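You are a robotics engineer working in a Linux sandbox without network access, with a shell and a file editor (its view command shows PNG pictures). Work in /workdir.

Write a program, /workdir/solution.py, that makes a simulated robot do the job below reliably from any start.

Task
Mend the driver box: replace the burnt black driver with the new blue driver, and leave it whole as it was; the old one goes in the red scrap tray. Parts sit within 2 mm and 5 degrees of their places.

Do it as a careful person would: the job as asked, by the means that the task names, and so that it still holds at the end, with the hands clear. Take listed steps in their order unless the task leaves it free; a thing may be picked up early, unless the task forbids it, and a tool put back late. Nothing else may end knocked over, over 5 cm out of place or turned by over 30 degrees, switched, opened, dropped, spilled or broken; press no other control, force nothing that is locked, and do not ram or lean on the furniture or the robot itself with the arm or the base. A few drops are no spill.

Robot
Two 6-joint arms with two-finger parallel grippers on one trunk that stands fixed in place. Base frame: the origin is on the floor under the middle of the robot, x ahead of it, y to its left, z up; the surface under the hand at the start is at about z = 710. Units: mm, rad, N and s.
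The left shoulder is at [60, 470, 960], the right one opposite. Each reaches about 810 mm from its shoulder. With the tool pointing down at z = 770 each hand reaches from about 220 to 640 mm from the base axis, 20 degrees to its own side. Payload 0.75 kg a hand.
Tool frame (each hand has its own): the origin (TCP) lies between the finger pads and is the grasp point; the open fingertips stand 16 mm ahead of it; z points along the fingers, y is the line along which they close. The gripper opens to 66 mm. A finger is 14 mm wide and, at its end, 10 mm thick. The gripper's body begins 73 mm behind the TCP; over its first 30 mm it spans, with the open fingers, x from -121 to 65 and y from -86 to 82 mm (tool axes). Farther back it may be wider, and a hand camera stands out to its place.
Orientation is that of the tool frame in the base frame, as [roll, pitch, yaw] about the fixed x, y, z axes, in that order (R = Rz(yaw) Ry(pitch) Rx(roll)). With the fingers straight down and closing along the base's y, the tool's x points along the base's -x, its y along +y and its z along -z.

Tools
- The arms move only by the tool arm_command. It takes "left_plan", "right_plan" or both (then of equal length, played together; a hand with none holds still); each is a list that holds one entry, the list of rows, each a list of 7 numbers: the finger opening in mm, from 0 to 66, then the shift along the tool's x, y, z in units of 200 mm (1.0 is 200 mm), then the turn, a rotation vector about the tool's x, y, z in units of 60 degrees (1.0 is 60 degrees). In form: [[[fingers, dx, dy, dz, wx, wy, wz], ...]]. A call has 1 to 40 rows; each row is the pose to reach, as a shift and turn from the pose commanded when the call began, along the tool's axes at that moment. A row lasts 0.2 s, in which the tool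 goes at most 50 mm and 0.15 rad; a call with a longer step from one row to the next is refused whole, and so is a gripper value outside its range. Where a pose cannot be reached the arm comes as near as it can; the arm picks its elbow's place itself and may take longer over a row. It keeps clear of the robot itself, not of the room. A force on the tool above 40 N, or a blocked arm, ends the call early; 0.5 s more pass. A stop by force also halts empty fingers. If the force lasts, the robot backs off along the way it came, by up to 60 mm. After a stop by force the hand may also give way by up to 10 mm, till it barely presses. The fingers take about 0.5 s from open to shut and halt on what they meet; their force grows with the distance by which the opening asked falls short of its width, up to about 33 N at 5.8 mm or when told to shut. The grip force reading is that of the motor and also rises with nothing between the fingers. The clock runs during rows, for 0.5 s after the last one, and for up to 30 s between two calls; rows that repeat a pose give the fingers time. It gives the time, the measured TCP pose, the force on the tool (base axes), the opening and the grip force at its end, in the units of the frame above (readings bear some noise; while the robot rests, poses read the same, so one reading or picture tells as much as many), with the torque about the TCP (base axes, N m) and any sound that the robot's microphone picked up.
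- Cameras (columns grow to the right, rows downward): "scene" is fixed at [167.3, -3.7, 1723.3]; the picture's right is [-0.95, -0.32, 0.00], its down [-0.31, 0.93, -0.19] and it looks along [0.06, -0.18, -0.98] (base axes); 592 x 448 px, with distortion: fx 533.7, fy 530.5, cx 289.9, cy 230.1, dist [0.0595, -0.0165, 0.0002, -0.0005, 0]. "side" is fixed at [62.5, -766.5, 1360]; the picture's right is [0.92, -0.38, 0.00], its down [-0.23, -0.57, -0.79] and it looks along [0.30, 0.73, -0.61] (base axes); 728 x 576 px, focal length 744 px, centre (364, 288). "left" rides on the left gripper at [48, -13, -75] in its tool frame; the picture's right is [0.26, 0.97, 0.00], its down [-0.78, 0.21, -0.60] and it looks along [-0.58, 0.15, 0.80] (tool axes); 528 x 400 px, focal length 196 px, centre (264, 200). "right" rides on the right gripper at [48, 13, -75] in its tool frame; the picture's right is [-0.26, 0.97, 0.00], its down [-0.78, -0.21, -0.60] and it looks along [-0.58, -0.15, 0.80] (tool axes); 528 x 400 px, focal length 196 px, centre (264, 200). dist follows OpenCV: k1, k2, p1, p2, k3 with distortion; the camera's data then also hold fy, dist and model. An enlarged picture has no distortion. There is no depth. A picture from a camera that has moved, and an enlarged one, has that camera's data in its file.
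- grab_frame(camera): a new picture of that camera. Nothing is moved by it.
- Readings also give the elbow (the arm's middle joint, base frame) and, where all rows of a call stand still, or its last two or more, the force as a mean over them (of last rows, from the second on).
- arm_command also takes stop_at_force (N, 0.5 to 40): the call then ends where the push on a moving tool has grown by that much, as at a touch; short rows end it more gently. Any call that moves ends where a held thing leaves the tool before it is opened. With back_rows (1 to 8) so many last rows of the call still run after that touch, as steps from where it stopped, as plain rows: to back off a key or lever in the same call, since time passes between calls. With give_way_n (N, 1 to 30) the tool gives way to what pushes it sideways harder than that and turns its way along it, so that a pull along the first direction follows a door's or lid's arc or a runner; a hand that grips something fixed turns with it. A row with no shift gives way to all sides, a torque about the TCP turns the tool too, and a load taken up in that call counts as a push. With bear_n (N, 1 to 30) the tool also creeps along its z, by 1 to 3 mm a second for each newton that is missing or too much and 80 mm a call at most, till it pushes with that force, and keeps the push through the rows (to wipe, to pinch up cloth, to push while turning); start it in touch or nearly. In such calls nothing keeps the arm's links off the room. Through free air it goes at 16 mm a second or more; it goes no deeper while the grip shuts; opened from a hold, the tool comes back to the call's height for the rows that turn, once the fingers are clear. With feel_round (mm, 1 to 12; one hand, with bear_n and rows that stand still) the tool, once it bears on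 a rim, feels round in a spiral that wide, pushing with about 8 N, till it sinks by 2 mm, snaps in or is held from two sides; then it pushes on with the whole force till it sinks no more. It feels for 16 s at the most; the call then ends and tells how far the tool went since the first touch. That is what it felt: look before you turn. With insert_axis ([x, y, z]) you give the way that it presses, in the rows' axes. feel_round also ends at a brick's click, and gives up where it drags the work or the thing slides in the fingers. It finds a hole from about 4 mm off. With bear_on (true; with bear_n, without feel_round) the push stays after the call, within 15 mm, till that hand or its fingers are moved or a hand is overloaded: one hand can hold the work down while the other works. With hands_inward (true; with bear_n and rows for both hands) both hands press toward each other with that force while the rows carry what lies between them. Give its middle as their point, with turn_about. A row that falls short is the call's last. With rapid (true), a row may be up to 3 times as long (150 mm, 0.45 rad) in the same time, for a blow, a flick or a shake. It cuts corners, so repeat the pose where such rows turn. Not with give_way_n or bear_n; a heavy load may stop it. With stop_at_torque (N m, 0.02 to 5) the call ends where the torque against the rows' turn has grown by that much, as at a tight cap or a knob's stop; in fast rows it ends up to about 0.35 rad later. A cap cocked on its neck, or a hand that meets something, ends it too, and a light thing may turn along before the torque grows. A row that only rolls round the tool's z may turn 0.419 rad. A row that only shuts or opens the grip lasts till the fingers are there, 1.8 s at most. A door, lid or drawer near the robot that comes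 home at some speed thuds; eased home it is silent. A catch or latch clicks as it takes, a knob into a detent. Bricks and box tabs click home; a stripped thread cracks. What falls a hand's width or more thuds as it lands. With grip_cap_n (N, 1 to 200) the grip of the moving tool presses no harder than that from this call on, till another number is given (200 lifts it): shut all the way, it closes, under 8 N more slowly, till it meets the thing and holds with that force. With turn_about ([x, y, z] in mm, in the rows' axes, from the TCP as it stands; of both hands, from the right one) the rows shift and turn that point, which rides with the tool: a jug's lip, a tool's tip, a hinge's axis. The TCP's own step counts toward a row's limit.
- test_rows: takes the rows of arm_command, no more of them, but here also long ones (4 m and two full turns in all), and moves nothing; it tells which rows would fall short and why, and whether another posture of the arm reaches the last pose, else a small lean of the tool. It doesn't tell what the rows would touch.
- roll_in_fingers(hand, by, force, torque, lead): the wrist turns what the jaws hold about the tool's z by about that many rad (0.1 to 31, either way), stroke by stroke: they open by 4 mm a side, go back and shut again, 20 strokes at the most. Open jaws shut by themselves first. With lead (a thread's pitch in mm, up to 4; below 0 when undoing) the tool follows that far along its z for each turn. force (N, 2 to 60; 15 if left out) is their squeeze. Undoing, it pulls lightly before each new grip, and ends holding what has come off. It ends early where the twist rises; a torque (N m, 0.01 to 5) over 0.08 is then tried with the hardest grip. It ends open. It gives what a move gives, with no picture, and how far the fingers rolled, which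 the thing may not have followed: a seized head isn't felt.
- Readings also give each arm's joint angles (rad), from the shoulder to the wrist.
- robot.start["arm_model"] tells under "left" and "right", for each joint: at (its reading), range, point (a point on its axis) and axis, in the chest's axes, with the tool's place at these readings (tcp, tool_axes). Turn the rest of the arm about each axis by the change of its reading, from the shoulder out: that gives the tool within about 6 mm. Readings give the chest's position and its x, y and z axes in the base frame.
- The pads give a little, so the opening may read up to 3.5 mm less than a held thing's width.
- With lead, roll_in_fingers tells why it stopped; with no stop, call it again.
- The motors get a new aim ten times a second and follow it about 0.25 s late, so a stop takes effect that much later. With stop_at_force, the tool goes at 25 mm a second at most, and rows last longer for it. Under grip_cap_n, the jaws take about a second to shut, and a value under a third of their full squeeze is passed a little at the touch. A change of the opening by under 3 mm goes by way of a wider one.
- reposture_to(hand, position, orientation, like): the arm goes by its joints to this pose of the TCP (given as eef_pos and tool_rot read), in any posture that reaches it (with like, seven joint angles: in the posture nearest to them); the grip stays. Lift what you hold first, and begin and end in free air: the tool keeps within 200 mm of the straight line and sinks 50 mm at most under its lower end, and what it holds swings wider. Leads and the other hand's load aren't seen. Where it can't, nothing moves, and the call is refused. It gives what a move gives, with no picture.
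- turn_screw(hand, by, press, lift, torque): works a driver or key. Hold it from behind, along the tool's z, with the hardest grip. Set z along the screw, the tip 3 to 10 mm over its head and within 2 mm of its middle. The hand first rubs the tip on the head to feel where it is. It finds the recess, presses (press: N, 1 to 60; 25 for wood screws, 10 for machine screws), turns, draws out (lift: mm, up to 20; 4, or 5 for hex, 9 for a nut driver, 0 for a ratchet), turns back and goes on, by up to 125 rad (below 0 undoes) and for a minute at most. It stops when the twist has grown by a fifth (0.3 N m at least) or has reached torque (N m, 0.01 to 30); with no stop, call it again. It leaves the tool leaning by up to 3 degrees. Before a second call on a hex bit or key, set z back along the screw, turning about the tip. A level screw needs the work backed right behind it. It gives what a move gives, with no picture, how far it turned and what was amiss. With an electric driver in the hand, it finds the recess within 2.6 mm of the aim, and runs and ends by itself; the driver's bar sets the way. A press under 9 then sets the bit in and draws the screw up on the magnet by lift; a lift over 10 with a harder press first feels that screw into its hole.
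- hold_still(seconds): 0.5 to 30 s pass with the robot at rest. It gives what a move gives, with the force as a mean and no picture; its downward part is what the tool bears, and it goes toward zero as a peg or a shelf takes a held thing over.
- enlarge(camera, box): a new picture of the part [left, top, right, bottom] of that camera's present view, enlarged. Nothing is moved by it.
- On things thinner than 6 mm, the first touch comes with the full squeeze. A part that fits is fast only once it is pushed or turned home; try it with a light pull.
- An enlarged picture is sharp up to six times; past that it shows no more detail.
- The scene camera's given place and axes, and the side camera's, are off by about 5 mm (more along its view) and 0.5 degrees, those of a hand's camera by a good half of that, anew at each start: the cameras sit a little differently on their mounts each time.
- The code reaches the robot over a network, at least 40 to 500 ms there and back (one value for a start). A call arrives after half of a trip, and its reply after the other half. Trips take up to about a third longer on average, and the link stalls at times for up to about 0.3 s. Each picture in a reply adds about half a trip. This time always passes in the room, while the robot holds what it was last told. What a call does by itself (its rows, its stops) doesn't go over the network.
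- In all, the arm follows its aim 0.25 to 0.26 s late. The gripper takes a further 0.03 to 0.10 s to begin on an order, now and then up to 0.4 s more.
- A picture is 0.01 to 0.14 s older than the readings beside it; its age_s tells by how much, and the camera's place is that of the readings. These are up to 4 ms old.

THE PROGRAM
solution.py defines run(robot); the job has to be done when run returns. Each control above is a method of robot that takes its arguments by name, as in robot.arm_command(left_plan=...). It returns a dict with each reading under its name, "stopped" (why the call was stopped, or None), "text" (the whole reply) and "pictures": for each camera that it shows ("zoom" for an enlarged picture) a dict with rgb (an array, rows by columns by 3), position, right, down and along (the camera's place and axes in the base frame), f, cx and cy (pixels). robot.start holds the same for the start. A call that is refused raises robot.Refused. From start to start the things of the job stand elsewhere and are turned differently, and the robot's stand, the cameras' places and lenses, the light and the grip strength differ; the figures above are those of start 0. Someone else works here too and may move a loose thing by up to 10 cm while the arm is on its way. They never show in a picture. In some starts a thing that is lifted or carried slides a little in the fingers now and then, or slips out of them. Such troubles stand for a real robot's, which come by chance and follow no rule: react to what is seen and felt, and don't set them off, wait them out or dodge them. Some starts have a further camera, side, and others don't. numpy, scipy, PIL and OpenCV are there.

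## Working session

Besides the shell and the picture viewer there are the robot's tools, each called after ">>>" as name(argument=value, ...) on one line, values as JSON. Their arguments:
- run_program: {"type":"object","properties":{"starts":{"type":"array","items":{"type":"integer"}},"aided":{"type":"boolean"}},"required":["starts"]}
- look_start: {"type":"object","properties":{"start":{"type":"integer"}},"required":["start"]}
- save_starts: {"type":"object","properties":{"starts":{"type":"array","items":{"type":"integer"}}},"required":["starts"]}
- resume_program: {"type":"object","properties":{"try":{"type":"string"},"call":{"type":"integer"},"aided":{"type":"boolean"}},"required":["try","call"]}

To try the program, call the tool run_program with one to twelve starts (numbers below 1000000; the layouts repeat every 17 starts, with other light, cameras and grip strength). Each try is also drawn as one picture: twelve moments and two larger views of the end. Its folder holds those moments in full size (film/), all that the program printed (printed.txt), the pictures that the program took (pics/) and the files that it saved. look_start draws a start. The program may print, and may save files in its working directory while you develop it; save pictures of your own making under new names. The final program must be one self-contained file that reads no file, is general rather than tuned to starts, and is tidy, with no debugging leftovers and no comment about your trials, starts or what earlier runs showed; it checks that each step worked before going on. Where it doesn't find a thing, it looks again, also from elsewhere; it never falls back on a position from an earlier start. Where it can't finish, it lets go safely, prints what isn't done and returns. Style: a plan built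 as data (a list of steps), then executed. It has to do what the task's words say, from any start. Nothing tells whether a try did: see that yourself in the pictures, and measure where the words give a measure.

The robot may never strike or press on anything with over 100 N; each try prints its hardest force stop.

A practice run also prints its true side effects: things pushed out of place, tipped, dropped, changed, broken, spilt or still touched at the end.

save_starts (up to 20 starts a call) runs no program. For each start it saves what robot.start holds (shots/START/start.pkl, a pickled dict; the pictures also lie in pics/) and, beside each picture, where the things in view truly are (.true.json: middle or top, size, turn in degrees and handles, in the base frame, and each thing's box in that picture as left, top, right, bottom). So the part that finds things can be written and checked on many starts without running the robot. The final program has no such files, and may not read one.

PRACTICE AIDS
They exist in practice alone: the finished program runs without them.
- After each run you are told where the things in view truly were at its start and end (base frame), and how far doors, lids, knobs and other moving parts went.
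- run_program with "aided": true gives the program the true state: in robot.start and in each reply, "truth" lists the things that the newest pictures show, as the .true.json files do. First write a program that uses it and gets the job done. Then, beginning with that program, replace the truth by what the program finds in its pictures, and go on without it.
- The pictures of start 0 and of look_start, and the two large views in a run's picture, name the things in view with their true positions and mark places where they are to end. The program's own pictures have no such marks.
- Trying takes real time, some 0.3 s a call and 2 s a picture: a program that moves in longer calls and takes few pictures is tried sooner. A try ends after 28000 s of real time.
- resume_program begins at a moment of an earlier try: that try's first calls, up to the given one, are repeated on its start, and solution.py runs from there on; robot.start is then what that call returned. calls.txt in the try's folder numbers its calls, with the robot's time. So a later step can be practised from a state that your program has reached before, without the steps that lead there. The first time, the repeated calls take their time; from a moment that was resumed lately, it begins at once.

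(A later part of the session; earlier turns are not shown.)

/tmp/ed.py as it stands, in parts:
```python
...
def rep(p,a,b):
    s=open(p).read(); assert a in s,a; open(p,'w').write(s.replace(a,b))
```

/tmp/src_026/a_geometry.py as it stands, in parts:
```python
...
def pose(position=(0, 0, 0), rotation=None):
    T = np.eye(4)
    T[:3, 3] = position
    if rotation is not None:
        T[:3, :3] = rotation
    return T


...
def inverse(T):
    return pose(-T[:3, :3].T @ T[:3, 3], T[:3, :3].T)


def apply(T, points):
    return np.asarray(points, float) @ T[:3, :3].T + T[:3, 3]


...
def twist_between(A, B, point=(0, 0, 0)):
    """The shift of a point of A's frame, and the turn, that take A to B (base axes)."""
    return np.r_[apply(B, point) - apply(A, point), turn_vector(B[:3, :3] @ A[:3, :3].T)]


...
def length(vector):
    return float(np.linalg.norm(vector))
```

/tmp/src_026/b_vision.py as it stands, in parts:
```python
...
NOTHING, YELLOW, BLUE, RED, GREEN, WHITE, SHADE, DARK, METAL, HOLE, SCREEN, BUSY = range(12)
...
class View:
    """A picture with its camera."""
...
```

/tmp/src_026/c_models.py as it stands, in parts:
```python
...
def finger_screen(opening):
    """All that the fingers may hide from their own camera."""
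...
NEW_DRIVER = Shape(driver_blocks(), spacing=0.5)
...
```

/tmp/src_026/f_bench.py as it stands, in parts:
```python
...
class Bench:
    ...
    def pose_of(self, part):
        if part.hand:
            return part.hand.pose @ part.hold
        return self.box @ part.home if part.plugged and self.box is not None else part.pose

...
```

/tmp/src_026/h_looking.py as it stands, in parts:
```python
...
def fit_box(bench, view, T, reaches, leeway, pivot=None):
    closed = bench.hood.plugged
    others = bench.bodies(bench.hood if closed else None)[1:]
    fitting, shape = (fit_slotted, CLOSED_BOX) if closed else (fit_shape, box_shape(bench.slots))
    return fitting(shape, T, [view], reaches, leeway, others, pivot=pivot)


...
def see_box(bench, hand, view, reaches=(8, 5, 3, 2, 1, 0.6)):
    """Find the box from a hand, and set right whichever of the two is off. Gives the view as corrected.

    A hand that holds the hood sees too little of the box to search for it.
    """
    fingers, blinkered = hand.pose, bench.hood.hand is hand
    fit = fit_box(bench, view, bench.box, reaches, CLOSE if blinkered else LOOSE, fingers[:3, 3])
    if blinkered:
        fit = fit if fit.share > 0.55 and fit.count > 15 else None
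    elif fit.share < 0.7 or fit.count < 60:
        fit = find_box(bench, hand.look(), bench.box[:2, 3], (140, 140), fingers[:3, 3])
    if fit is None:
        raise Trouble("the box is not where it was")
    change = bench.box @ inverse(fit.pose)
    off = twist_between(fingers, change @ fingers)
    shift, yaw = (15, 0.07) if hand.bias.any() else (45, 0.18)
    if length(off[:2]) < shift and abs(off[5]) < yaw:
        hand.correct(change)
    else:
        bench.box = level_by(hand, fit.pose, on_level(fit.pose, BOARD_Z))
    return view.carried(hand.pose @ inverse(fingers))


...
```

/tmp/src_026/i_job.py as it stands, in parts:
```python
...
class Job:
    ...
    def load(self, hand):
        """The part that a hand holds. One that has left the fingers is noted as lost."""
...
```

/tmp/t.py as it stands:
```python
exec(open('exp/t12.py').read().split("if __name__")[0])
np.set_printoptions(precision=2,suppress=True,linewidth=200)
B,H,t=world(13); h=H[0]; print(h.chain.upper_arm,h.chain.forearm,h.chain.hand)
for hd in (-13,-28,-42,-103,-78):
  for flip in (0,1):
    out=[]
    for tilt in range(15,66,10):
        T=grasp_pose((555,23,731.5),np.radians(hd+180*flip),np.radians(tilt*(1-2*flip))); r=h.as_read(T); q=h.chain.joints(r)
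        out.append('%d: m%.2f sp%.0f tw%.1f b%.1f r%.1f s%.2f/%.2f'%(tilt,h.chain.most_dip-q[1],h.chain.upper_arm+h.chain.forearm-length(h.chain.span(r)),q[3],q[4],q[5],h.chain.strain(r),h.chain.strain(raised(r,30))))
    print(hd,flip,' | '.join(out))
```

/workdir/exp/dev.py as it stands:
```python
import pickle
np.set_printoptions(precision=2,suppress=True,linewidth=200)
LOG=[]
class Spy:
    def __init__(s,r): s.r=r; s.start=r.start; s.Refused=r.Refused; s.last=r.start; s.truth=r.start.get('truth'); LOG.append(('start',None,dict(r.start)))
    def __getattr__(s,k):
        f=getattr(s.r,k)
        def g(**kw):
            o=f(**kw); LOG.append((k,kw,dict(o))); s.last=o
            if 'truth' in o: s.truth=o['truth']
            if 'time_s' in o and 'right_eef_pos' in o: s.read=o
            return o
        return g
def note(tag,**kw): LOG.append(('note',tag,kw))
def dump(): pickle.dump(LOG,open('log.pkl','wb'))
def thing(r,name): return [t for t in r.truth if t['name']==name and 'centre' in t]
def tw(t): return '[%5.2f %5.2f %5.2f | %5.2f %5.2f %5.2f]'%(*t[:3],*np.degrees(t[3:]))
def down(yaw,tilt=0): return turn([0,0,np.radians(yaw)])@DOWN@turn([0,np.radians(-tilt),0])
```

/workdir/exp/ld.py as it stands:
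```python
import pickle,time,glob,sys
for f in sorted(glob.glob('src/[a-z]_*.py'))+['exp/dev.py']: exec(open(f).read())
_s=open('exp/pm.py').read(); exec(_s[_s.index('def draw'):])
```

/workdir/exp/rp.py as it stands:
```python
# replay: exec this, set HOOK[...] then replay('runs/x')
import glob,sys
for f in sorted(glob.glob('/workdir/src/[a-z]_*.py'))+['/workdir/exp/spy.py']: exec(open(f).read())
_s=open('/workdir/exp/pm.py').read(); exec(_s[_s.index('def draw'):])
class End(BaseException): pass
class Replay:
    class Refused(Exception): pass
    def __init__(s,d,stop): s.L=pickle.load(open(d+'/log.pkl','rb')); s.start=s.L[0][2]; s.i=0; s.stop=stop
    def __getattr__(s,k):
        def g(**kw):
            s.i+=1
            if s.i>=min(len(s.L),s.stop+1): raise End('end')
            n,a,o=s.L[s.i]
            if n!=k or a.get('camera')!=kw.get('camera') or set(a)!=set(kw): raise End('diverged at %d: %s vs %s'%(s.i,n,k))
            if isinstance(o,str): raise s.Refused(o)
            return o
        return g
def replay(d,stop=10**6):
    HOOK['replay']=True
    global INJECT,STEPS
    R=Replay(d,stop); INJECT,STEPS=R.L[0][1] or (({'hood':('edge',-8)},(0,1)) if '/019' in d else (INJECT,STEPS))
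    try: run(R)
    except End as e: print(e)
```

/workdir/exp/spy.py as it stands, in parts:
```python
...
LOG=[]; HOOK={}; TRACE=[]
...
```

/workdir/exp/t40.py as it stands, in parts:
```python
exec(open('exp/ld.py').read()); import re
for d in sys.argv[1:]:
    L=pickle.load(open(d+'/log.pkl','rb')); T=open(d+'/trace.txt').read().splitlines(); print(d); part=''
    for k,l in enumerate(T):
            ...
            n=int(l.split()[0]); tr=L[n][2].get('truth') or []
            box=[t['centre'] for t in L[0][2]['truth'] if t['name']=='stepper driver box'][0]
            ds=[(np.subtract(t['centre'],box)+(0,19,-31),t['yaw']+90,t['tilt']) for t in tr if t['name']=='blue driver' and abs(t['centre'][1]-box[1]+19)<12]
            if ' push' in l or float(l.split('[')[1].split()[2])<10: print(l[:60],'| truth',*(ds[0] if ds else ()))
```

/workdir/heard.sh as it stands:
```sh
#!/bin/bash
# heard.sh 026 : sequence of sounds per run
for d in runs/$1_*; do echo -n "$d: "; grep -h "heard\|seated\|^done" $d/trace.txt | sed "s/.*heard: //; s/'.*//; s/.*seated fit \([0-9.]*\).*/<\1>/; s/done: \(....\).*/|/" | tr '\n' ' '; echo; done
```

View /tmp/m.png

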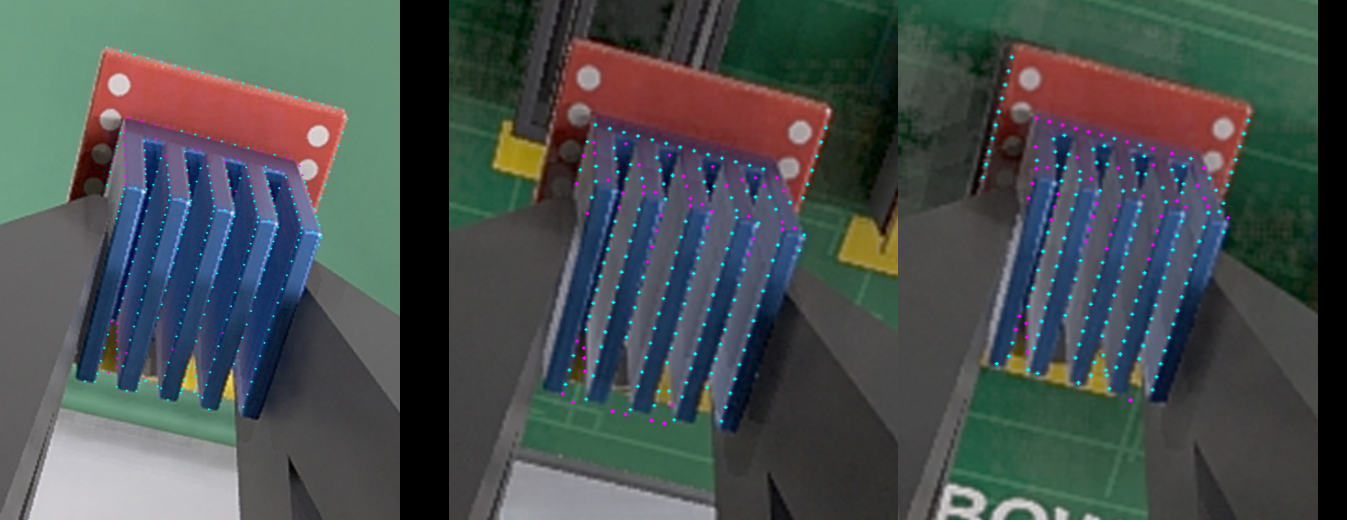

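```bash
cd /workdir && cat src/b_vision.py
```

```text
# ---------------------------------------------------------------- pictures and the fitting of shapes

NOTHING, YELLOW, BLUE, RED, GREEN, WHITE, SHADE, DARK, METAL, HOLE, SCREEN, BUSY = range(12)


def ramp(value, low, high):
    return np.clip((value - low) / (high - low), 0.0, 1.0)


def colour_shares(rgb):
    """How yellow, blue, red and green each pixel is (0 to 1), indexed by material in the last axis."""
    r, g, b = np.moveaxis(rgb, -1, 0)
    top = np.maximum(np.maximum(r, g), b) + 12.0
    shares = np.zeros(rgb.shape[:-1] + (GREEN + 1,), np.float32)
    shares[..., YELLOW] = ramp((np.minimum(r, g) - b) / top, 0.12, 0.45) * ramp((r - g) / top, -0.25, -0.08)
    shares[..., BLUE] = ramp((b - r) / top, 0.15, 0.40) * ramp((b - g) / top, 0.02, 0.15)
    shares[..., RED] = ramp((r - g) / top, 0.20, 0.42) * ramp((g - b) / top, 0.35, 0.18)
    shares[..., GREEN] = ramp((g - r) / top, 0.06, 0.25) * ramp((g - b) / top, 0.0, 0.10)
    return shares


class View:
    """A picture with its camera."""

    def __init__(self, picture):
        self.rgb = picture["rgb"].astype(np.float32)
        self.size = np.array(self.rgb.shape[1::-1], float)
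        self.eye = np.array(picture["position"], float)
        left, _, right = np.linalg.svd(np.array([picture[k] for k in ("right", "down", "along")], float))
        self.axes = left @ right
        self.focal = np.array([picture["f"], picture.get("fy", picture["f"])], float)
        self.centre = np.array([picture["cx"], picture["cy"]], float)
        self.radial = np.array(picture.get("dist", np.zeros(5)), float)[[0, 1, 4]]
        self.blurred = {}
        self.screens = []
        self.earlier = None

    @property
    def frame(self):
        return pose(self.eye, self.axes.T)

    def carried(self, T):
        """The same picture with its camera moved by T."""
        view = copy(self)
        view.eye, view.axes = apply(T, self.eye), self.axes @ T[:3, :3].T
        view.screens = [(shape, T @ place) for shape, place in self.screens]
        return view

    def tint(self, colour):
        """How much (0 to 1) of a colour each pixel has.

        DARK stands for grey that is darker than its surroundings, BUSY for whatever is neither plain nor the
        same as in an earlier picture.
        """
        light = cv2.GaussianBlur(self.rgb.max(-1), (0, 0), 0.7) + 4.0
        if colour == BUSY:
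            spread = cv2.morphologyEx(np.log(light + 8), cv2.MORPH_GRADIENT, np.ones((5, 5)))
            if self.earlier is not None:
                change = cv2.GaussianBlur(np.log((self.rgb + 12) / (self.earlier + 12)), (0, 0), 1.0)
                spread = np.minimum(spread, 2 * cv2.dilate(np.abs(change).max(-1), np.ones((5, 5))) - 0.04)
            return ramp(spread, 0.07, 0.3)
        shares = colour_shares(self.rgb)
        if colour != DARK:
            return shares[..., colour]
        width = 2 * int(min(60, 0.05 * self.focal[0])) + 1
        around = cv2.blur(cv2.morphologyEx(light, cv2.MORPH_CLOSE, np.ones((2 * width + 1,) * 2)), (width, width))
        return ramp(light / around, 0.7, 0.45) * (1 - shares.max(-1))

    def unhidden(self, bodies=(), above=-np.inf, colours=()):
        """1 for each pixel that shows neither the camera's own fingers nor what the bodies have above a height or
        in one of the colours."""
        columns, rows = np.meshgrid(*(np.arange(2.0, n, 4.0) for n in self.size))
        rays = self.rays(np.stack([columns.ravel(), rows.ravel()], 1))
        free = np.ones(len(rays), np.float32)
        for group, lowest in ((self.screens, -np.inf), (list(bodies), above)):
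            if group:
                depth, material, _ = cast_all(group, self.eye, rays)
                high = self.eye[2] + np.minimum(depth, 1e5) * rays[:, 2] > lowest
                free[np.isfinite(depth) & (high | np.isin(material, colours))] = 0
        return cv2.resize(free.reshape(rows.shape), self.rgb.shape[1::-1], interpolation=cv2.INTER_LINEAR).round()

    def stretch(self, xy):
        r2 = (xy ** 2).sum(-1, keepdims=True)
        return 1 + r2 * (self.radial[0] + r2 * (self.radial[1] + r2 * self.radial[2]))

    def project(self, points):
        local = (np.asarray(points, float) - self.eye) @ self.axes.T
        depth = np.maximum(local[..., 2], 1e-3)
        xy = np.clip(local[..., :2] / depth[..., None], -8, 8)
        return xy * self.stretch(np.clip(xy, -0.9, 0.9)) * self.focal + self.centre, depth

    def rays(self, pixels):
        """Directions whose multiples by a depth lead from the eye to what the pixels show."""
        xy = seen = (np.asarray(pixels, float) - self.centre) / self.focal
        for _ in range(4 if self.radial.any() else 0):
            xy = seen / self.stretch(xy)
        return xy @ self.axes[:2] + self.axes[2]

    def on_plane(self, pixel, point, normal):
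        ray = self.rays(pixel)
        return self.eye + ray * ((point - self.eye) @ normal) / (ray @ normal)

    def inside(self, pixels, margin=0.0):
        return np.all((pixels >= margin) & (pixels <= self.size - margin), -1)

    def sample(self, pixels, blur=0.0):
        blur = round(2 * blur) / 2
        if blur not in self.blurred:
            self.blurred[blur] = cv2.GaussianBlur(self.rgb, (0, 0), blur) if blur else self.rgb
        return sample_image(self.blurred[blur], pixels)


def sample_image(image, pixels):
    grid = (pixels.reshape(-1, 2) - 0.5).astype(np.float32)
    padded = np.zeros((-(-len(grid) // 512) * 512, 2), np.float32)
    padded[:len(grid)] = grid
    values = cv2.remap(image, padded.reshape(-1, 512, 2), None, cv2.INTER_LINEAR, borderMode=cv2.BORDER_REPLICATE)
    return values.reshape(len(padded), -1)[:len(grid)].reshape(pixels.shape[:-1] + image.shape[2:])


class Shape:
    """Blocks (x0, x1, y0, y1, z0, z1, material, traced) and convex hulls (corners, material, traced edges).

    Points along the traced edges are looked for in pictures; the rest only hides what lies behind it.
    """

    def __init__(self, blocks=(), hulls=(), spacing=1.0):
        self.blocks = list(blocks)
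        table = np.array([b[:7] for b in self.blocks], float).reshape(-1, 7)
        self.low, self.high = table[:, 0:6:2], table[:, 1:6:2]
        self.materials = table[:, 6].astype(int)
        self.hulls = [(np.unique(ConvexHull(c).equations.round(6), axis=0), m) for c, m, _ in hulls]
        lines = [line for b in self.blocks if b[7] for line in block_edges(b)]
        lines += [(c[i], c[j]) for c, _, edges in hulls for i, j in edges]
        corners = np.vstack([self.low, self.high] + [c for c, _, _ in hulls])
        self.corners = np.array(list(product(*zip(corners.min(0), corners.max(0)))))
        self.middle = self.corners.mean(0)
        self.lines = np.array(lines, float).reshape(-1, 2, 3)
        spans = self.lines[:, 1] - self.lines[:, 0]
        counts = np.maximum(1, np.round(np.linalg.norm(spans, axis=1) / spacing)).astype(int)
        self.line_of = np.repeat(np.arange(len(counts)), counts)
        self.place_on_line = np.arange(counts.sum()) - np.repeat(np.cumsum(counts) - counts, counts)
        self.share = (self.place_on_line + 0.5) / counts[self.line_of]
        self.points = self.lines[self.line_of, 0] + self.share[:, None] * spans[self.line_of]
        self.steps = (spans / counts[:, None])[self.line_of]

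    def cast(self, T, eye, rays):
        """Depth, material and face number of the first surface along each ray."""
        start = apply(inverse(T), eye).astype(np.float32)
        rays = (rays @ T[:3, :3]).astype(np.float32)
        rays[np.abs(rays) < 1e-7] = 1e-7
        each = np.arange(len(rays))
        depth = np.full(len(rays), np.inf)
        material, face = np.zeros(len(rays), int), np.zeros(len(rays), int)
        if self.blocks:
            entries, leave = [], np.inf
            for k in range(3):
                a = (self.low[:, k] - start[k]).astype(np.float32) / rays[:, k, None]
                b = (self.high[:, k] - start[k]).astype(np.float32) / rays[:, k, None]
                entries.append(np.minimum(a, b))
                leave = np.minimum(leave, np.maximum(a, b))
            enter = np.maximum(np.maximum(entries[0], entries[1]), entries[2])
            enter[(enter > leave) | (enter < 0)] = np.inf
            first = enter.argmin(1)
            depth = enter[each, first].astype(float)
            hit = np.isfinite(depth)
            material = self.materials[first] * hit
            face = (1 + np.argmax([e[each, first] for e in entries], 0)) * hit
        for planes, stuff in self.hulls:
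            slope = rays @ planes[:, :3].T
            crossing = -(planes[:, :3] @ start + planes[:, 3]) / np.where(np.abs(slope) < 1e-9, 1e-9, slope)
            entering = np.where(slope < 0, crossing, -np.inf)
            enter = entering.max(1)
            hit = (enter <= np.where(slope >= 0, crossing, np.inf).min(1)) & (enter > 0) & (enter < depth)
            depth[hit], material[hit], face[hit] = enter[hit], stuff, 4 + entering.argmax(1)[hit]
        return depth, material, face


def block_edges(block):
    spans = [block[0:2], block[2:4], block[4:6]]
    if spans[2][1] - spans[2][0] < 0.2:
        spans[2] = spans[2][1:]
    for axis in range(3):
        if len(spans[axis]) == 2:
            for rest in product(*(spans[k] for k in range(3) if k != axis)):
                yield [rest[:axis] + (end,) + rest[axis:] for end in spans[axis]]


def cast_all(bodies, eye, rays):
    depth, material, face = bodies[0][0].cast(bodies[0][1], eye, rays)
    for shape, T in bodies[1:]:
        d, m, f = shape.cast(T, eye, rays)
        nearer = d < depth
        depth[nearer], material[nearer], face[nearer] = d[nearer], m[nearer], f[nearer]
    return depth, material, face


Edges = namedtuple("Edges", "view index normals behind ahead")
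Match = namedtuple("Match", "view index normals pixels weights expected")
Fit = namedtuple("Fit", "pose share count")


def visible_edges(shape, T, view, others, creases=True):
    """The shape's edge points that the view shows clearly, with the materials on their two sides.

    Creases, the edges within one material, are easily mistaken for one another from afar.
    """
    points = apply(T, shape.points)
    pixels, depth = view.project(points)
    along = view.project(points + 0.1 * shape.steps @ T[:3, :3].T)[0] - pixels
    pitch = 10 * np.linalg.norm(along, axis=1) + 1e-6
    every = np.ceil(4.0 / pitch).astype(int)
    index = np.flatnonzero(view.inside(pixels, 4) & (depth > 15) & (shape.place_on_line % every == every // 2))
    pixels, depth = pixels[index], depth[index]
    normals = along[index, ::-1] * (-10, 10) / pitch[index, None]
    probes = pixels + np.array([-1.8, -0.3, 0.3, 1.8])[:, None, None] * normals
    hits = cast_all([(shape, T)] + view.screens + list(others), view.eye, view.rays(probes.reshape(-1, 2)))
    far, material, face = (h.reshape(4, -1) for h in hits)
    far = np.minimum(far, 1e5)
    label = material * 64 + face
    slack = 0.4 + 2.5 * depth / view.focal[0]
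    clear = (label[0] == label[1]) & (label[2] == label[3]) & (label[1] != label[2])
    clear &= np.abs(np.minimum(far[1], far[2]) - depth) < slack
    clear &= (material[1] != SCREEN) & (material[2] != SCREEN)
    clear &= (material[1] != material[2]) | (np.isin(material[1], (BLUE, WHITE)) & creases)
    clear &= np.isin(material[1:3], (NOTHING, METAL)).sum(0) < 2
    return Edges(view, index[clear], normals[clear], material[1][clear], material[2][clear])


BRIGHTNESS = np.array([0, 1, 0, 0, 0, 2, 0, -2, 0, -1, 0])


def brightness_order(behind, ahead):
    """1 where the material ahead is the brighter one, -1 where it is the darker, 0 where it may be either."""
    either = np.isin(behind, (NOTHING, WHITE)) & np.isin(ahead, (NOTHING, WHITE))
    return np.sign(BRIGHTNESS[ahead] - BRIGHTNESS[behind]) * ~(either | (behind == SHADE) | (ahead == SHADE))


def edge_scores(profiles, behind, ahead):
    """How well each place along a colour profile passes from the one material to the other."""
    shares = colour_shares(profiles)
    light = np.log(np.dstack([profiles.mean(-1), profiles[..., ::2]]) + 12.0)
    rise, red_rise, blue_rise = np.moveaxis(light[:, 4:] - light[:, :-4], -1, 0)
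    total, terms = np.zeros(rise.shape), np.zeros(len(rise))
    for material, sign in ((behind, -1), (ahead, 1)):
        tinted = (material >= YELLOW) & (material <= GREEN) & (behind != ahead)
        own = shares[np.arange(len(shares)), :, np.where(tinted, material, 0)]
        total += sign * (own[:, 4:] - own[:, :-4])
        terms += tinted
    order = brightness_order(behind, ahead)
    total += np.tanh(2.5 * order[:, None] * rise)
    terms += order != 0
    plain = terms == 0
    change = np.where(behind[:, None] == BLUE, 3 * np.abs(rise), 8 * np.hypot(rise, 2 * (red_rise - blue_rise)))
    total[plain] = 0.6 * np.tanh(change[plain])
    return total / np.maximum(terms, 1)[:, None]


def edge_contrast(shape, T, view, shifts, width, others=()):
    """For each shift of a pose, how far the steps in brightness across the shape's edges stand out from chance."""
    edges = visible_edges(shape, T, view, others)
    if not len(edges.index):
        return np.zeros(len(shifts))
    pixels, depth = view.project(apply(T, shape.points[edges.index]) + shifts[:, None])
    step = max(1.0, width * view.focal[0] / np.median(depth))
    behind, ahead = (view.sample(pixels + k * step * edges.normals, step / 2).mean(-1) + 12 for k in (-1, 1))
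    order, rise = brightness_order(edges.behind, edges.ahead), np.tanh(2 * np.log(ahead / behind))
    return (np.where(order, order * rise, np.abs(rise)) * view.inside(pixels)).sum(1) / np.sqrt(len(order))


def match_edges(shape, T, edges, reach):
    """Look for each edge point across its edge, up to reach (mm) away."""
    view = edges.view
    pixels, depth = view.project(apply(T, shape.points[edges.index]))
    radius = np.maximum(2.5, reach * view.focal[0] / depth)
    step = float(np.clip(np.median(radius) / 10, 0.8, 4.0))
    half = int(min(24, np.ceil(radius.max() / step))) + 2
    offsets = step * np.arange(-half, half + 1)
    line = pixels[:, None] + offsets[:, None] * edges.normals[:, None]
    aside = step * edges.normals[:, None, ::-1] * (1.3, -1.3)
    blur = 0.5 * step if step > 1 else 0.0
    profiles = sum(view.sample(line + k * aside, blur) for k in (-1, 0, 1)) / 3
    slope = np.linalg.norm(profiles[:, 2:] - profiles[:, :-2], axis=-1)
    peak = (slope[:, 1:-1] >= slope[:, :-2]) & (slope[:, 1:-1] > slope[:, 2:]) & (slope[:, 1:-1] > 3)
    distance = np.abs(offsets[2:-2]) / radius[:, None]
    score = edge_scores(profiles, edges.behind, edges.ahead)
    rated = score * peak * (distance <= 1) * (1 - 0.5 * distance ** 2) * view.inside(line[:, 2:-2], 2)
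    each, best = np.arange(len(rated)), rated.argmax(1)
    a, b, c = (slope[each, best + k] for k in range(3))
    found = offsets[best + 2] + step * np.clip(0.5 * (c - a) / np.maximum(2 * b - a - c, 1e-6), -0.5, 0.5)
    good = rated[each, best] > 0.12
    pixels = pixels + found[:, None] * edges.normals
    weights = np.minimum(1.0, 1.5 * score[each, best]) / step ** 2
    return Match(view, edges.index[good], edges.normals[good], pixels[good], weights[good], len(good))


def edge_errors(points, match):
    pixels, depth = match.view.project(points)
    return ((pixels - match.pixels) * match.normals).sum(1), depth


def fit_shape(shape, T, views, reaches, leeway, others=(), prior=None, pivot=None):
    """Move a shape till its edges lie on the pictures' edges.

    reaches: the search distances (mm) of the rounds. leeway: the shift (mm) and the turn about the pivot (rad)
    by which the pose may differ from the prior one. others: (shape, pose) pairs that may hide it or lie behind it.
    """
    prior = T if prior is None else prior
    centre = shape.middle if pivot is None else apply(inverse(prior), pivot)
    stiffness = np.diag(1.0 / np.asarray(leeway, float) ** 2)
    probe = np.array([0.05] * 3 + [5e-4] * 3)
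    agreeing = expected = 0
    for reach in reaches:
        edges = [e for e in (visible_edges(shape, T, v, others, reach <= 1) for v in views) if len(e.index)]
        matches = [match_edges(shape, T, e, reach) for e in edges]
        expected = sum(m.expected for m in matches)
        for scale in (0.6, 0.4, 0.3, 0.25, 0.2):
            about = apply(T, centre)
            moved = [nudged(T, twist, about) for twist in np.diag(probe)]
            normal, pull, agreeing = stiffness.copy(), stiffness @ twist_between(T, prior, centre), 0
            for m in matches:
                local = shape.points[m.index]
                error, depth = edge_errors(apply(T, local), m)
                slopes = np.stack([edge_errors(apply(M, local), m)[0] - error for M in moved], 1) / probe
                per_mm = m.view.focal[0] / depth
                width = np.maximum(0.6, scale * reach * per_mm)
                weights = m.weights / (1 + (error / width) ** 2) ** 2 / (1 + (0.15 * per_mm) ** 2)
                normal += slopes.T @ (slopes * weights[:, None])
                pull -= slopes.T @ (weights * error)
                agreeing += int((np.abs(error) < np.maximum(0.9, 0.25 * per_mm)).sum())
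            T = nudged(T, np.linalg.solve(normal, pull), about)
    return Fit(T, agreeing / max(expected, 1), agreeing)


Pattern = namedtuple("Pattern", "colour points plain")


def pattern(colour, coloured, plain, spacing=12.0):
    """Strokes (strings of points) on a thing that have a colour, and strokes on or by it that lack it."""
    groups = []
    for strokes in (coloured, plain):
        legs = [(a, b) for stroke in strokes for a, b in zip(np.array(stroke, float), np.array(stroke[1:], float))]
        groups.append(np.vstack([np.linspace(a, b, int(length(b - a) / spacing) + 1, False) for a, b in legs]))
    return Pattern(colour, np.vstack(groups), np.repeat((0, 1), [len(group) for group in groups]))


def find_pattern(wanted, view, z, middle, reach, yaws, hidden_by=(), count=1, cell=5.0):
    """The best places (score up to 1, pose) for a pattern that stands at the height z within reach of middle."""
    margin = int(np.linalg.norm(wanted.points[:, :2], axis=1).max() / cell) + 2
    xs, ys = (m + cell * np.arange(-int(r / cell) - margin, int(r / cell) + margin + 1) for m, r in zip(middle, reach))
    grid = np.stack(np.meshgrid(xs, ys, [0.0], indexing="ij"), -1)[:, :, 0]
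    free = view.unhidden(hidden_by, z + wanted.points[:, 2].min())
    layers = np.dstack([view.tint(wanted.colour) * free, free])
    heights, level_of = np.unique(np.round(wanted.points[:, 2] / 7) * 7, return_inverse=True)
    maps = []
    for height in heights:
        pixels, depth = view.project(grid + (0, 0, z + height))
        shown = np.float32(view.inside(pixels) & (depth > 20))[..., None]
        maps.append(cv2.GaussianBlur(sample_image(layers, pixels) * shown, (0, 0), 0.8))
    nx, ny = len(xs) - 2 * margin, len(ys) - 2 * margin
    scores = np.zeros((len(yaws), nx, ny), np.float32)
    for score, yaw in zip(scores, yaws):
        cells = np.round(apply(flat_pose(0, 0, 0, yaw), wanted.points)[:, :2] / cell).astype(int) + margin
        sums = np.zeros((2, nx, ny, 2), np.float32)
        for (i, j), level, plain in zip(cells, level_of, wanted.plain):
            sums[plain] += maps[level][i:i + nx, j:j + ny]
        tinted, seen = np.moveaxis(sums / np.bincount(wanted.plain)[:, None, None, None], -1, 0)
        score += (tinted[0] / (seen[0] + 0.01) - tinted[1] / (seen[1] + 0.01)) * np.sqrt(seen.min(0))
    found = []
    for _ in range(count):
        k, i, j = np.unravel_index(scores.argmax(), scores.shape)
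        found.append((float(scores[k, i, j]), flat_pose(xs[margin + i], ys[margin + j], z, yaws[k])))
        scores[:, max(0, i - margin // 2):i + margin // 2, max(0, j - margin // 2):j + margin // 2] = -1
    return found


def small_spots(view, colour, z, hidden_by=()):
    """Where (at the height z) the view shows a patch of a colour that is as large as a driver, and how surely."""
    tint = view.tint(colour) * view.unhidden(hidden_by, z + 2, [colour])
    patches = cv2.morphologyEx((tint > 0.3).astype(np.uint8), cv2.MORPH_CLOSE, np.ones((3, 3), np.uint8))
    count, labels, _, middles = cv2.connectedComponentsWithStats(patches)
    amounts = np.bincount(labels.ravel(), tint.ravel(), count)
    spots = []
    for middle, amount in zip(middles[1:] + 0.5, amounts[1:]):
        point = view.on_plane(middle, z * UP, UP)
        depth = view.project(point)[1]
        area = amount * depth ** 3 / length(point - view.eye) / view.focal.prod()
        if depth > 20 and 15 < area < 1100:
            spots.append((min(1.0, area / 120), point))
    return spots


class Likeness:
    """Compares the colours about a point of a view with those that a shape would show there."""

    def __init__(self, view, point, radius, colours, hidden_by=()):
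        middle, depth = view.project(point)
        steps = np.linspace(-1, 1, 36) * radius * view.focal[0] / depth
        self.view, self.colours = view, colours
        self.pixels = middle + np.stack(np.meshgrid(steps, steps), -1).reshape(-1, 2)
        self.rays = view.rays(self.pixels)
        free = view.unhidden(hidden_by, point[2] + 2, colours)
        layers = np.dstack([view.tint(colour) for colour in colours] + [free])
        layers[..., :-1] *= layers[..., -1:]
        self.layers = cv2.GaussianBlur(layers, (0, 0), max(0.5, 0.3 * (steps[1] - steps[0])))

    def sample(self, pixels):
        return sample_image(self.layers, pixels) * self.view.inside(pixels)[:, None]

    def rate(self, shape, T, slide=None):
        """The overlap (0 to 1) of the colours, and the pose. Given the normal of a plane as slide, the shape is
        first shifted in that plane till the middles of the first colour match."""
        material = shape.cast(T, self.view.eye, self.rays)[1]
        drawn = material[:, None] == np.array(self.colours)
        seen = self.sample(self.pixels)
        if slide is not None and drawn[:, 0].any() and seen[:, 0].sum() > 1:
            shift = np.average(self.pixels, 0, seen[:, 0]) - self.pixels[drawn[:, 0]].mean(0)
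            seen = self.sample(self.pixels + shift)
            middle = apply(T, shape.middle)
            T = shifted(T, self.view.on_plane(self.view.project(middle)[0] + shift, middle, slide) - middle)
        counted = material != SCREEN
        drawn, seen = (drawn * seen[:, -1:])[counted], seen[counted, :-1]
        common, either = np.minimum(drawn, seen).sum(0), np.maximum(drawn, seen).sum(0)
        return float(np.average(common / (either + 3), weights=np.sqrt(either + 1))), T
```

```bash
cd /workdir && cat > exp/rp2.py <<'EOF'
# replay a run with its own solution.py: python-exec with RUN set
import sys,builtins
exec(open(RUN+'/solution.py').read())
_s=open('/workdir/exp/rp.py').read(); exec(_s[_s.index('_s=open'):])
EOF
cat > exp/mkds.py <<'EOF'
import sys; RUN=sys.argv[1]; exec(open('exp/rp2.py').read())
def print(*a,**k): pass
DS=[]; _sh=see_hold; L=pickle.load(open(RUN+'/log.pkl','rb')); last=[None]
def see_hold(b,p,v):
    if p is b.spare:
        h=p.hand; n=len(LOG)-1
        DS.append(dict(run=RUN,n=n,pic=dict(rgb=v.rgb.astype(np.uint8),position=v.eye,right=v.axes[0],down=v.axes[1],along=v.axes[2],f=v.focal[0],cx=v.centre[0],cy=v.centre[1]),width=h.width,pose=h.pose,hold=p.hold,grasp=p.grasp.pose,box=b.box,slots=b.slots,home=p.home,side=h.side,
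            others=[b.hood.pose,b.burnt.pose,b.scrap_tray,b.spares_tray,b.leaflet],truth=L[n][2].get('truth'),caller=sys._getframe(2).f_code.co_name))
    return _sh(b,p,v)
replay(RUN); pickle.dump(DS,open('/tmp/ds_'+RUN.split('/')[-1]+'.pkl','wb')); builtins.print(RUN,len(DS),[d['caller'][0] for d in DS])
EOF
nproc; ls -d runs/02[0-6]_* | grep -v "023\|025" | xargs -P 4 -n1 timeout 500 python exp/mkds.py 2>&1 | cut -c1-100 | tr -d "', "
```

```text
2
Still running in the background as job /tmp/bash_jobs.1000/0d6a0a0dec05 (pid 8079).
```

```bash
cd /workdir && cat /tmp/bash_jobs.1000/0d6a0a0dec05/stdout | tr '\n' ' '; cat > exp/evds.py <<'EOF'
exec(open('exp/ld.py').read())
if len(sys.argv)>1: exec(sys.argv[1])
class H:
    def __init__(s,T): s.pose=T; s.bias=np.ones(6)
    def correct(s,c): s.pose=c@s.pose
B=Bench(); B.hood.plugged=False; rows=[]
for f in sorted(glob.glob('/tmp/ds_*.pkl')):
    key=None; out=[]
    for d in pickle.load(open(f,'rb')):
        p=B.spare; h=H(d['pose']); p.hand=h; p.home=d['home']; B.box=d['box']; B.slots=d['slots']; B.hood.pose,B.burnt.pose,B.scrap_tray,B.spares_tray,B.leaflet=d['others']
        if np.allclose(d['hold'],inverse(d['grasp'])) or key is None or not np.allclose(key,d['grasp']) and abs(np.trace(d['hold'][:3,:3]@d['grasp'][:3,:3])-3)>.08: p.hold=d['hold']
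        key=d['grasp']; p.grasp=Grasp(d['grasp'],12.9,24,0,True)
        v=View(d['pic']); v.screens=[(finger_screen(d['width']),d['pose'])]
        ok=see_hold(B,p,v)
        if d['caller']!='offset' or not d['truth']: continue
        fit=fit_box(B,v,B.box,(8,5,3,2,1,.6),LOOSE,h.pose[:3,3])
        if fit.share<.7: continue
        o=twist_between(p.home,inverse(fit.pose)@B.pose_of(p)); c=apply(inverse(fit.pose)@B.pose_of(p),NEW_DRIVER.middle)
        box=[t['centre'] for t in d['truth'] if t['name']=='stepper driver box']
        ds=[t for t in d['truth'] if t['name']=='blue driver' and box and abs(t['centre'][1]-box[0][1]+19)<12]
        if ds and o[2]<20:
            t=ds[0]; e=np.subtract(t['centre'],box[0])[:2]-c[:2]; tilt=np.degrees(length(o[3:5])); rows.append((*e,tilt-t['tilt'],ok)); out.append('%.0f/%d'%(tilt,t['tilt'])+'!'*(not ok))
    if out and max(abs(r[2]) for r in rows[-len(out):])>1.6: print(f[8:20],*out)
rows=np.array(rows,float); print(len(rows),'rms x y tilt',np.sqrt((rows[:,:3]**2).mean(0)),'max',np.abs(rows[:,:3]).max(0),'ok',rows[:,3].mean())
EOF
grep -c sys exp/ld.py; sed -i '1i import sys' exp/evds.py; time python exp/evds.py
```

```text
2 runs/020_start1027[cccoooo] runs/020_start10410[coooocoooo] runs/020_start1050[] runs/020_start1037[cccoooo] runs/020_start1082[cc] runs/020_start10622[coooooocoooocooo runs/021_start1055[coooo] runs/021_start1077[cccoooo] runs/021_start1104[cooo] runs/021_start1117[cccoooo] runs/021_start1096[cccooo] runs/021_start1086[cccccc] runs/022_start1134[cooo] runs/022_start1125[coooo] runs/022_start1089[cccccoooo] runs/022_start1145[coooo] runs/022_start1166[cccooo] runs/022_start1150[] runs/024_start1156[cccooo] runs/024_start1189[cccoocooo] runs/026_start1177[cccoooo] runs/024_start11710[cccooooooo] runs/024_start11919[cccooooooooooocc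 runs/026_start1197[cccoooo] runs/026_start1214[cooo] runs/026_start1206[cccooo] runs/026_start12318[coooooooooooocco runs/026_start1354[cooo] 1
020_start102 0/2 1/2 1/2
020_start104 1/1 0/1 1/1 0/1 0/1 0/2
020_start106 0/4 2/5 0/4 0/4 1/4 0/1 0/2 0/1 0/1 0/2 0/1 0/1 1/1 0/2
021_start111 4/1 1/4 2/3
022_start114 1/1 1/0 3/1
024_start117 0/3 1/2 0/2 0/2 0/1 0/2
024_start119 2/1 1/1 0/3 1/3 0/3 1/3 4/16 1/1 2/1
026_start117 1/0 3/1 1/3
026_start119 0/2 0/2 0/1
026_start120 0/2 0/1
026_start123 1/5 0/6 1/6 0/6 1/6 2/10 1/8 3/10 1/8 0/9 1/1 1/1
026_start135 0/2 1/2
96 rms x y tilt [0.57 0.34 2.77] max [ 1.54  1.09 12.12] ok 1.0
real	2m2.718s
user	1m52.108s
sys	0m10.499s
```

```bash
cd /workdir && python - <<'EOF'
exec(open('exp/ed.py').read())
rep('src/b_vision.py','''    label = material * 64 + face
''','''    creased = np.isin(material, (BLUE, WHITE))
    label = material * 64 + face * creased
''')
rep('src/b_vision.py','''    clear &= (material[1] != material[2]) | (np.isin(material[1], (BLUE, WHITE)) & creases)
''','''    clear &= (material[1] != material[2]) | creases
''')
rep('src/b_vision.py','''    creased = np.isin(material, (BLUE, WHITE))
    label = material * 64 + face * creased
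''','''    label = material * 64 + face * np.isin(material, (BLUE, WHITE))
''')
EOF
export OMP_NUM_THREADS=1; time python exp/evds.py
```

```text
020_start102 0/2 1/2 1/2
020_start104 1/1 0/1 1/1 0/1 0/1 0/2
020_start106 4/4 5/5 4/4 4/4 4/4 0/1 0/2 0/1 0/1 0/2 0/1 0/1 1/1 0/2
024_start117 0/3 1/2 0/2 0/2 0/1 0/2
024_start119 1/1 1/1 2/3 2/3 3/3 3/3 14/17 1/1 1/1
026_start119 0/2 0/2 0/1
026_start120 0/2 0/1
026_start135 0/2 1/2
96 rms x y tilt [0.37 0.31 0.91] max [1.04 0.94 3.24] ok 1.0
real	1m57.515s
user	1m49.242s
sys	0m8.182s
```

```bash
cd /workdir; cat exp/ld.py; for t in 22 25 29 30 31; do echo "== $t"; head -c 700 exp/t$t.py; echo; done
```

```text
import pickle,time,glob,sys
for f in sorted(glob.glob('src/[a-z]_*.py'))+['exp/dev.py']: exec(open(f).read())
_s=open('exp/pm.py').read(); exec(_s[_s.index('def draw'):])
== 22
import sys
exec(open('exp/rp.py').read())
if sys.argv[1]=='old':
    s=open('/tmp/src_017/b_vision.py').read(); exec(s[s.index('def edge_scores'):s.index('def edge_contrast')])
B0=Bench()
for d in sorted(glob.glob('runs/01[2356]_*')):
    L=pickle.load(open(d+'/log.pkl','rb')); box=None
    for i,(k,a,o) in enumerate(L[:34]):
        if isinstance(o,str): continue
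        for t in o.get('truth') or []:
            if t['name']=='stepper driver box' and box is None: box=flat_pose(*t['centre'][:2],752)
    if box is None: continue
    B=copy(B0); B.box=box; last=L[0][2]; out=[]
    for i,(k,a,o) in enumerate(L):
        if k=='arm_command' and not isinstance(o,str):
            last=o
        
== 25
import sys
exec(open('exp/rp.py').read())
ims=[]; seen=set(); want=list(map(int,sys.argv[2:]))
def h(n,o,sh,T,v,r,l,others=(),**k):
    if n in want and sh is HOOD and n not in seen: seen.add(n); ims.append(draw(v[0],[(HOOD,o.pose)]+list(others)))
HOOK['fit_slotted']=h
replay('runs/'+sys.argv[1],max(want)+1)
save(ims,3,w=640)

== 29
import sys
exec(open('exp/rp.py').read())
ims=[]; seen=set(); want=list(map(int,sys.argv[2:]))
def h(n,o,b,v,T,*a,**k):
    if n in want and n not in seen: seen.add(n); ims.append(draw(v,[(box_shape(b.slots),o.pose)]+b.bodies()[1:]))
HOOK['fit_box']=h
replay('runs/'+sys.argv[1],max(want)+1)
save(ims,2,w=950)

== 30
exec(open('exp/ld.py').read())
_s=open('/workdir/exp/pm.py').read(); exec(_s[_s.index('def draw'):])
np.set_printoptions(precision=2,suppress=True,linewidth=200)
import sys
class R:
    def __init__(s,L): s.start=L[0][2]
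ims=[]
for d in sys.argv[1:]:
    L=pickle.load(open('runs/'+d+'/log.pkl','rb'))
    for side in('left','right'):
        r=R(L); h=Hand(r,side); n=0
        for k,a,o in L[1:]:
            if k=='arm_command': h.take_readings(o)
            if k=='enlarge' and a['camera']==side and n<3:
                n+=1; r.enlarge=lambda **kw:o; h.find_fingers()
        v=h.finger_views; f=fit_shape(finger_shape(OPEN),h.fingers,v,(.6,),[3]*3+[.003]*3)
        g=fit_shape(finger_shape(OP
== 31
exec(open('exp/ld.py').read())
np.set_printoptions(precision=2,suppress=True,linewidth=200)
import sys,os
class R:
    def __init__(s,L): s.start=L[0][2]
if not os.path.exists('/tmp/fv.pkl'):
    out=[]
    for d in sorted(glob.glob('runs/01[5-9]_*')+glob.glob('runs/02*')):
        L=pickle.load(open(d+'/log.pkl','rb'))
        for side in('left','right'):
            P=[o for k,a,o in L[1:25] if k=='enlarge' and a['camera']==side][:3]
            out.append((d,side,L[0][2],P))
    pickle.dump(out,open('/tmp/fv.pkl','wb'))
for d,side,start,P in pickle.load(open('/tmp/fv.pkl','rb')):
    r=R([(0,0,start)]); h=Hand(r,side); V=[]
    for o in P:
        v=View(o['pictures']['zoom']); V.append(v
```

```bash
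cd /workdir && sed -i 's/fit = fit if fit.share > 0.55 and fit.count > 15 else None/fit = fit if fit.share > 0.4 and fit.count > 15 else None/' src/h_looking.py && cat > exp/cmp.py <<'EOF'
import sys,re
exec(open('exp/rp.py').read())
def print(*a,**k): TRACE.append(' '.join(map(str,a)))
d=sys.argv[1]; replay(d)
old=open(d+'/trace.txt').read().splitlines()
def pick(T):
    o={}
    for l in T:
        m=re.match(r'\s*(\d+)\s+\S+ (box fit|hood fit|seated fit|fingers \w+|loose \w+|driver fits)(.*)',l)
        if m: o.setdefault((int(m.group(1)),m.group(2)),[]).append(m.group(3))
    return o
A,B=pick(old),pick(TRACE); builtins.print(d,TRACE[-2:]); sh=[]
for k in A:
    if k in B:
        a,b=A[k][-1],B[k][-1]; x,y=([float(v) for v in re.findall(r'-?\d+\.?\d*',s)] for s in (a,b))
        if 'fit' in k[1] and 'driver' not in k[1]:
            sh.append((x[0],y[0],x[1],y[1]))
            if abs(x[0]-y[0])>.08 or np.abs(np.subtract(x[2:8],y[2:8])).max()>1: builtins.print(k,a,'->',b)
        elif 'driver' not in k[1] and (len(x)!=len(y) or np.abs(np.subtract(x,y)).max()>(1.5 if 'loose' in k[1] else .3)): builtins.print(k,a[:50],'->',b[:50])
builtins.print(np.mean(sh,0))
EOF
export OMP_NUM_THREADS=1; ls -d runs/026* | xargs -P 2 -n1 python exp/cmp.py | cut -c1-170
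```

```text
runs/026_start117 ['calls 89 pics 30 robot time 205.3 real 29 cpu 29', 'diverged at 89: enlarge vs arm_command']
(12, 'box fit')  0.99 388 [-11.6 -22.7 2.3 | -3.5 2.2 1.1] ->  0.89 389 [-11.6 -22.7 2.4 | -3.5 2.2 1.2]
[  0.85   0.84 396.36 402.36]
runs/026_start119 ['calls 87 pics 32 robot time 189.2 real 38 cpu 38', 'diverged at 87: arm_command vs enlarge']
(12, 'box fit')  0.46 148 [11.1 -3.4 -8.5 | 1.6 -1.1 2.0] ->  0.45 163 [13.7 -3.5 -8.3 | 1.1 -2.3 3.3]
(13, 'box fit')  0.40 162 [6.4 -2.0 -5.2 | 3.1 1.0 0.9] ->  0.75 320 [13.7 26.0 -8.0 | -0.1 -0.5 5.9]
(63, 'loose new')  driver left True (278 132 714 y73 t0) [([299.0, 1 ->  driver left True (291 132 714 y72 t0) [([299.0, 1
(65, 'loose new')  driver left True (278 132 714 y73 t0) [([299.0, 1 ->  driver left True (292 133 714 y73 t0) [([299.0, 1
(80, 'loose new')  driver left True (392 41 710 y30 t0) [([411.0, 50 ->  driver left True (406 42 710 y30 t0) [([411.0, 50
[  0.76   0.79 355.69 370.54]
runs/026_start121 ['calls 36 pics 16 robot time 83.5 real 19 cpu 20', 'diverged at 36: enlarge vs grab_frame']
(12, 'box fit')  0.98 376 [-2.5 8.6 -4.1 | -0.3 0.5 0.3] ->  0.87 362 [-4.6 8.9 -2.8 | 0.3 1.8 0.5]
(22, 'box fit')  0.99 516 [-0.1 -6.9 -0.3 | 0.3 0.1 0.1] ->  0.99 515 [-0.1 -6.1 -3.1 | -0.2 -1.2 -0.1]
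[  0.77   0.75 368.67 372.67]
runs/026_start120 ['done: move the hands clear', 'calls 124 pics 45 robot time 325.5 real 52 cpu 52']
(12, 'box fit')  0.89 338 [-2.8 -0.4 1.7 | -1.3 -0.7 2.8] ->  0.81 306 [-4.9 -0.2 2.5 | -1.0 0.3 3.2]
(40, 'box fit')  0.45 95 [1.8 5.4 0.1 | 1.8 1.5 0.7] ->  0.36 94 [1.8 5.3 0.1 | 1.8 1.5 0.7]
[  0.82   0.81 410.67 414.93]
runs/026_start123 ['done: move the hands clear', 'calls 204 pics 72 robot time 474.6 real 57 cpu 57']
(16, 'box fit')  0.87 430 [4.3 -8.6 3.3 | -2.7 -1.5 2.9] ->  0.83 445 [3.4 -8.6 3.5 | -2.6 -0.4 2.9]
(21, 'box fit')  0.92 527 [-0.9 0.4 0.9 | 0.3 1.2 0.6] ->  0.92 530 [-2.0 0.5 -0.2 | 0.2 0.1 0.6]
(45, 'box fit')  0.94 295 [-2.4 1.1 -0.9 | -0.0 0.8 0.4] ->  0.94 302 [-1.3 1.5 -0.7 | -0.3 1.4 0.3]
(99, 'box fit')  0.09 19 [-3.4 -0.1 -4.4 | 0.2 0.4 -0.3] ->  0.08 22 [-3.4 2.2 -4.1 | 1.0 0.9 -2.0]
(100, 'box fit')  0.80 152 [8.0 -14.6 3.3 | -3.7 -2.0 -0.8] ->  0.82 231 [7.5 -11.8 3.6 | -2.8 -2.7 -0.8]
(158, 'hood fit')  0.98 405 [-5.4 2.7 -1.4 | 0.6 2.5 1.3] ->  0.98 405 [-3.8 2.8 -1.1 | 0.5 3.2 1.2]
(158, 'loose hood')  right True (422 -187 710 y-177 t0) [([418.0, -184 ->  right True (425 -186 710 y-177 t0) [([418.0, -184
(160, 'loose hood')  right True (421 -186 710 y-177 t0) [([418.0, -184 ->  right True (424 -186 710 y-177 t0) [([418.0, -184
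(171, 'hood fit')  0.97 706 [3.3 -4.2 -34.6 | 0.4 -0.8 -1.5] ->  0.97 706 [0.7 -4.4 -34.6 | 0.4 -0.8 -1.4]
(177, 'box fit')  0.32 70 [-3.5 -2.3 3.2 | -0.4 -1.2 0.1] ->  0.24 71 [-3.3 -2.3 3.3 | -0.2 -1.4 -0.0]
(178, 'box fit')  0.84 215 [6.6 -2.1 4.8 | 0.1 -3.3 0.4] ->  0.82 230 [9.3 -2.0 4.6 | -0.0 -3.3 0.3]
(187, 'hood fit')  0.34 181 [1.7 -1.8 1.8 | -2.9 -2.6 0.1] ->  0.76 411 [-0.1 0.3 0.6 | 0.3 0.0 0.1]
[  0.83   0.84 406.38 430.45]
runs/026_start135 ['done: move the hands clear', 'calls 121 pics 43 robot time 254.7 real 42 cpu 42']
[  0.85   0.85 406.03 410.32]
```

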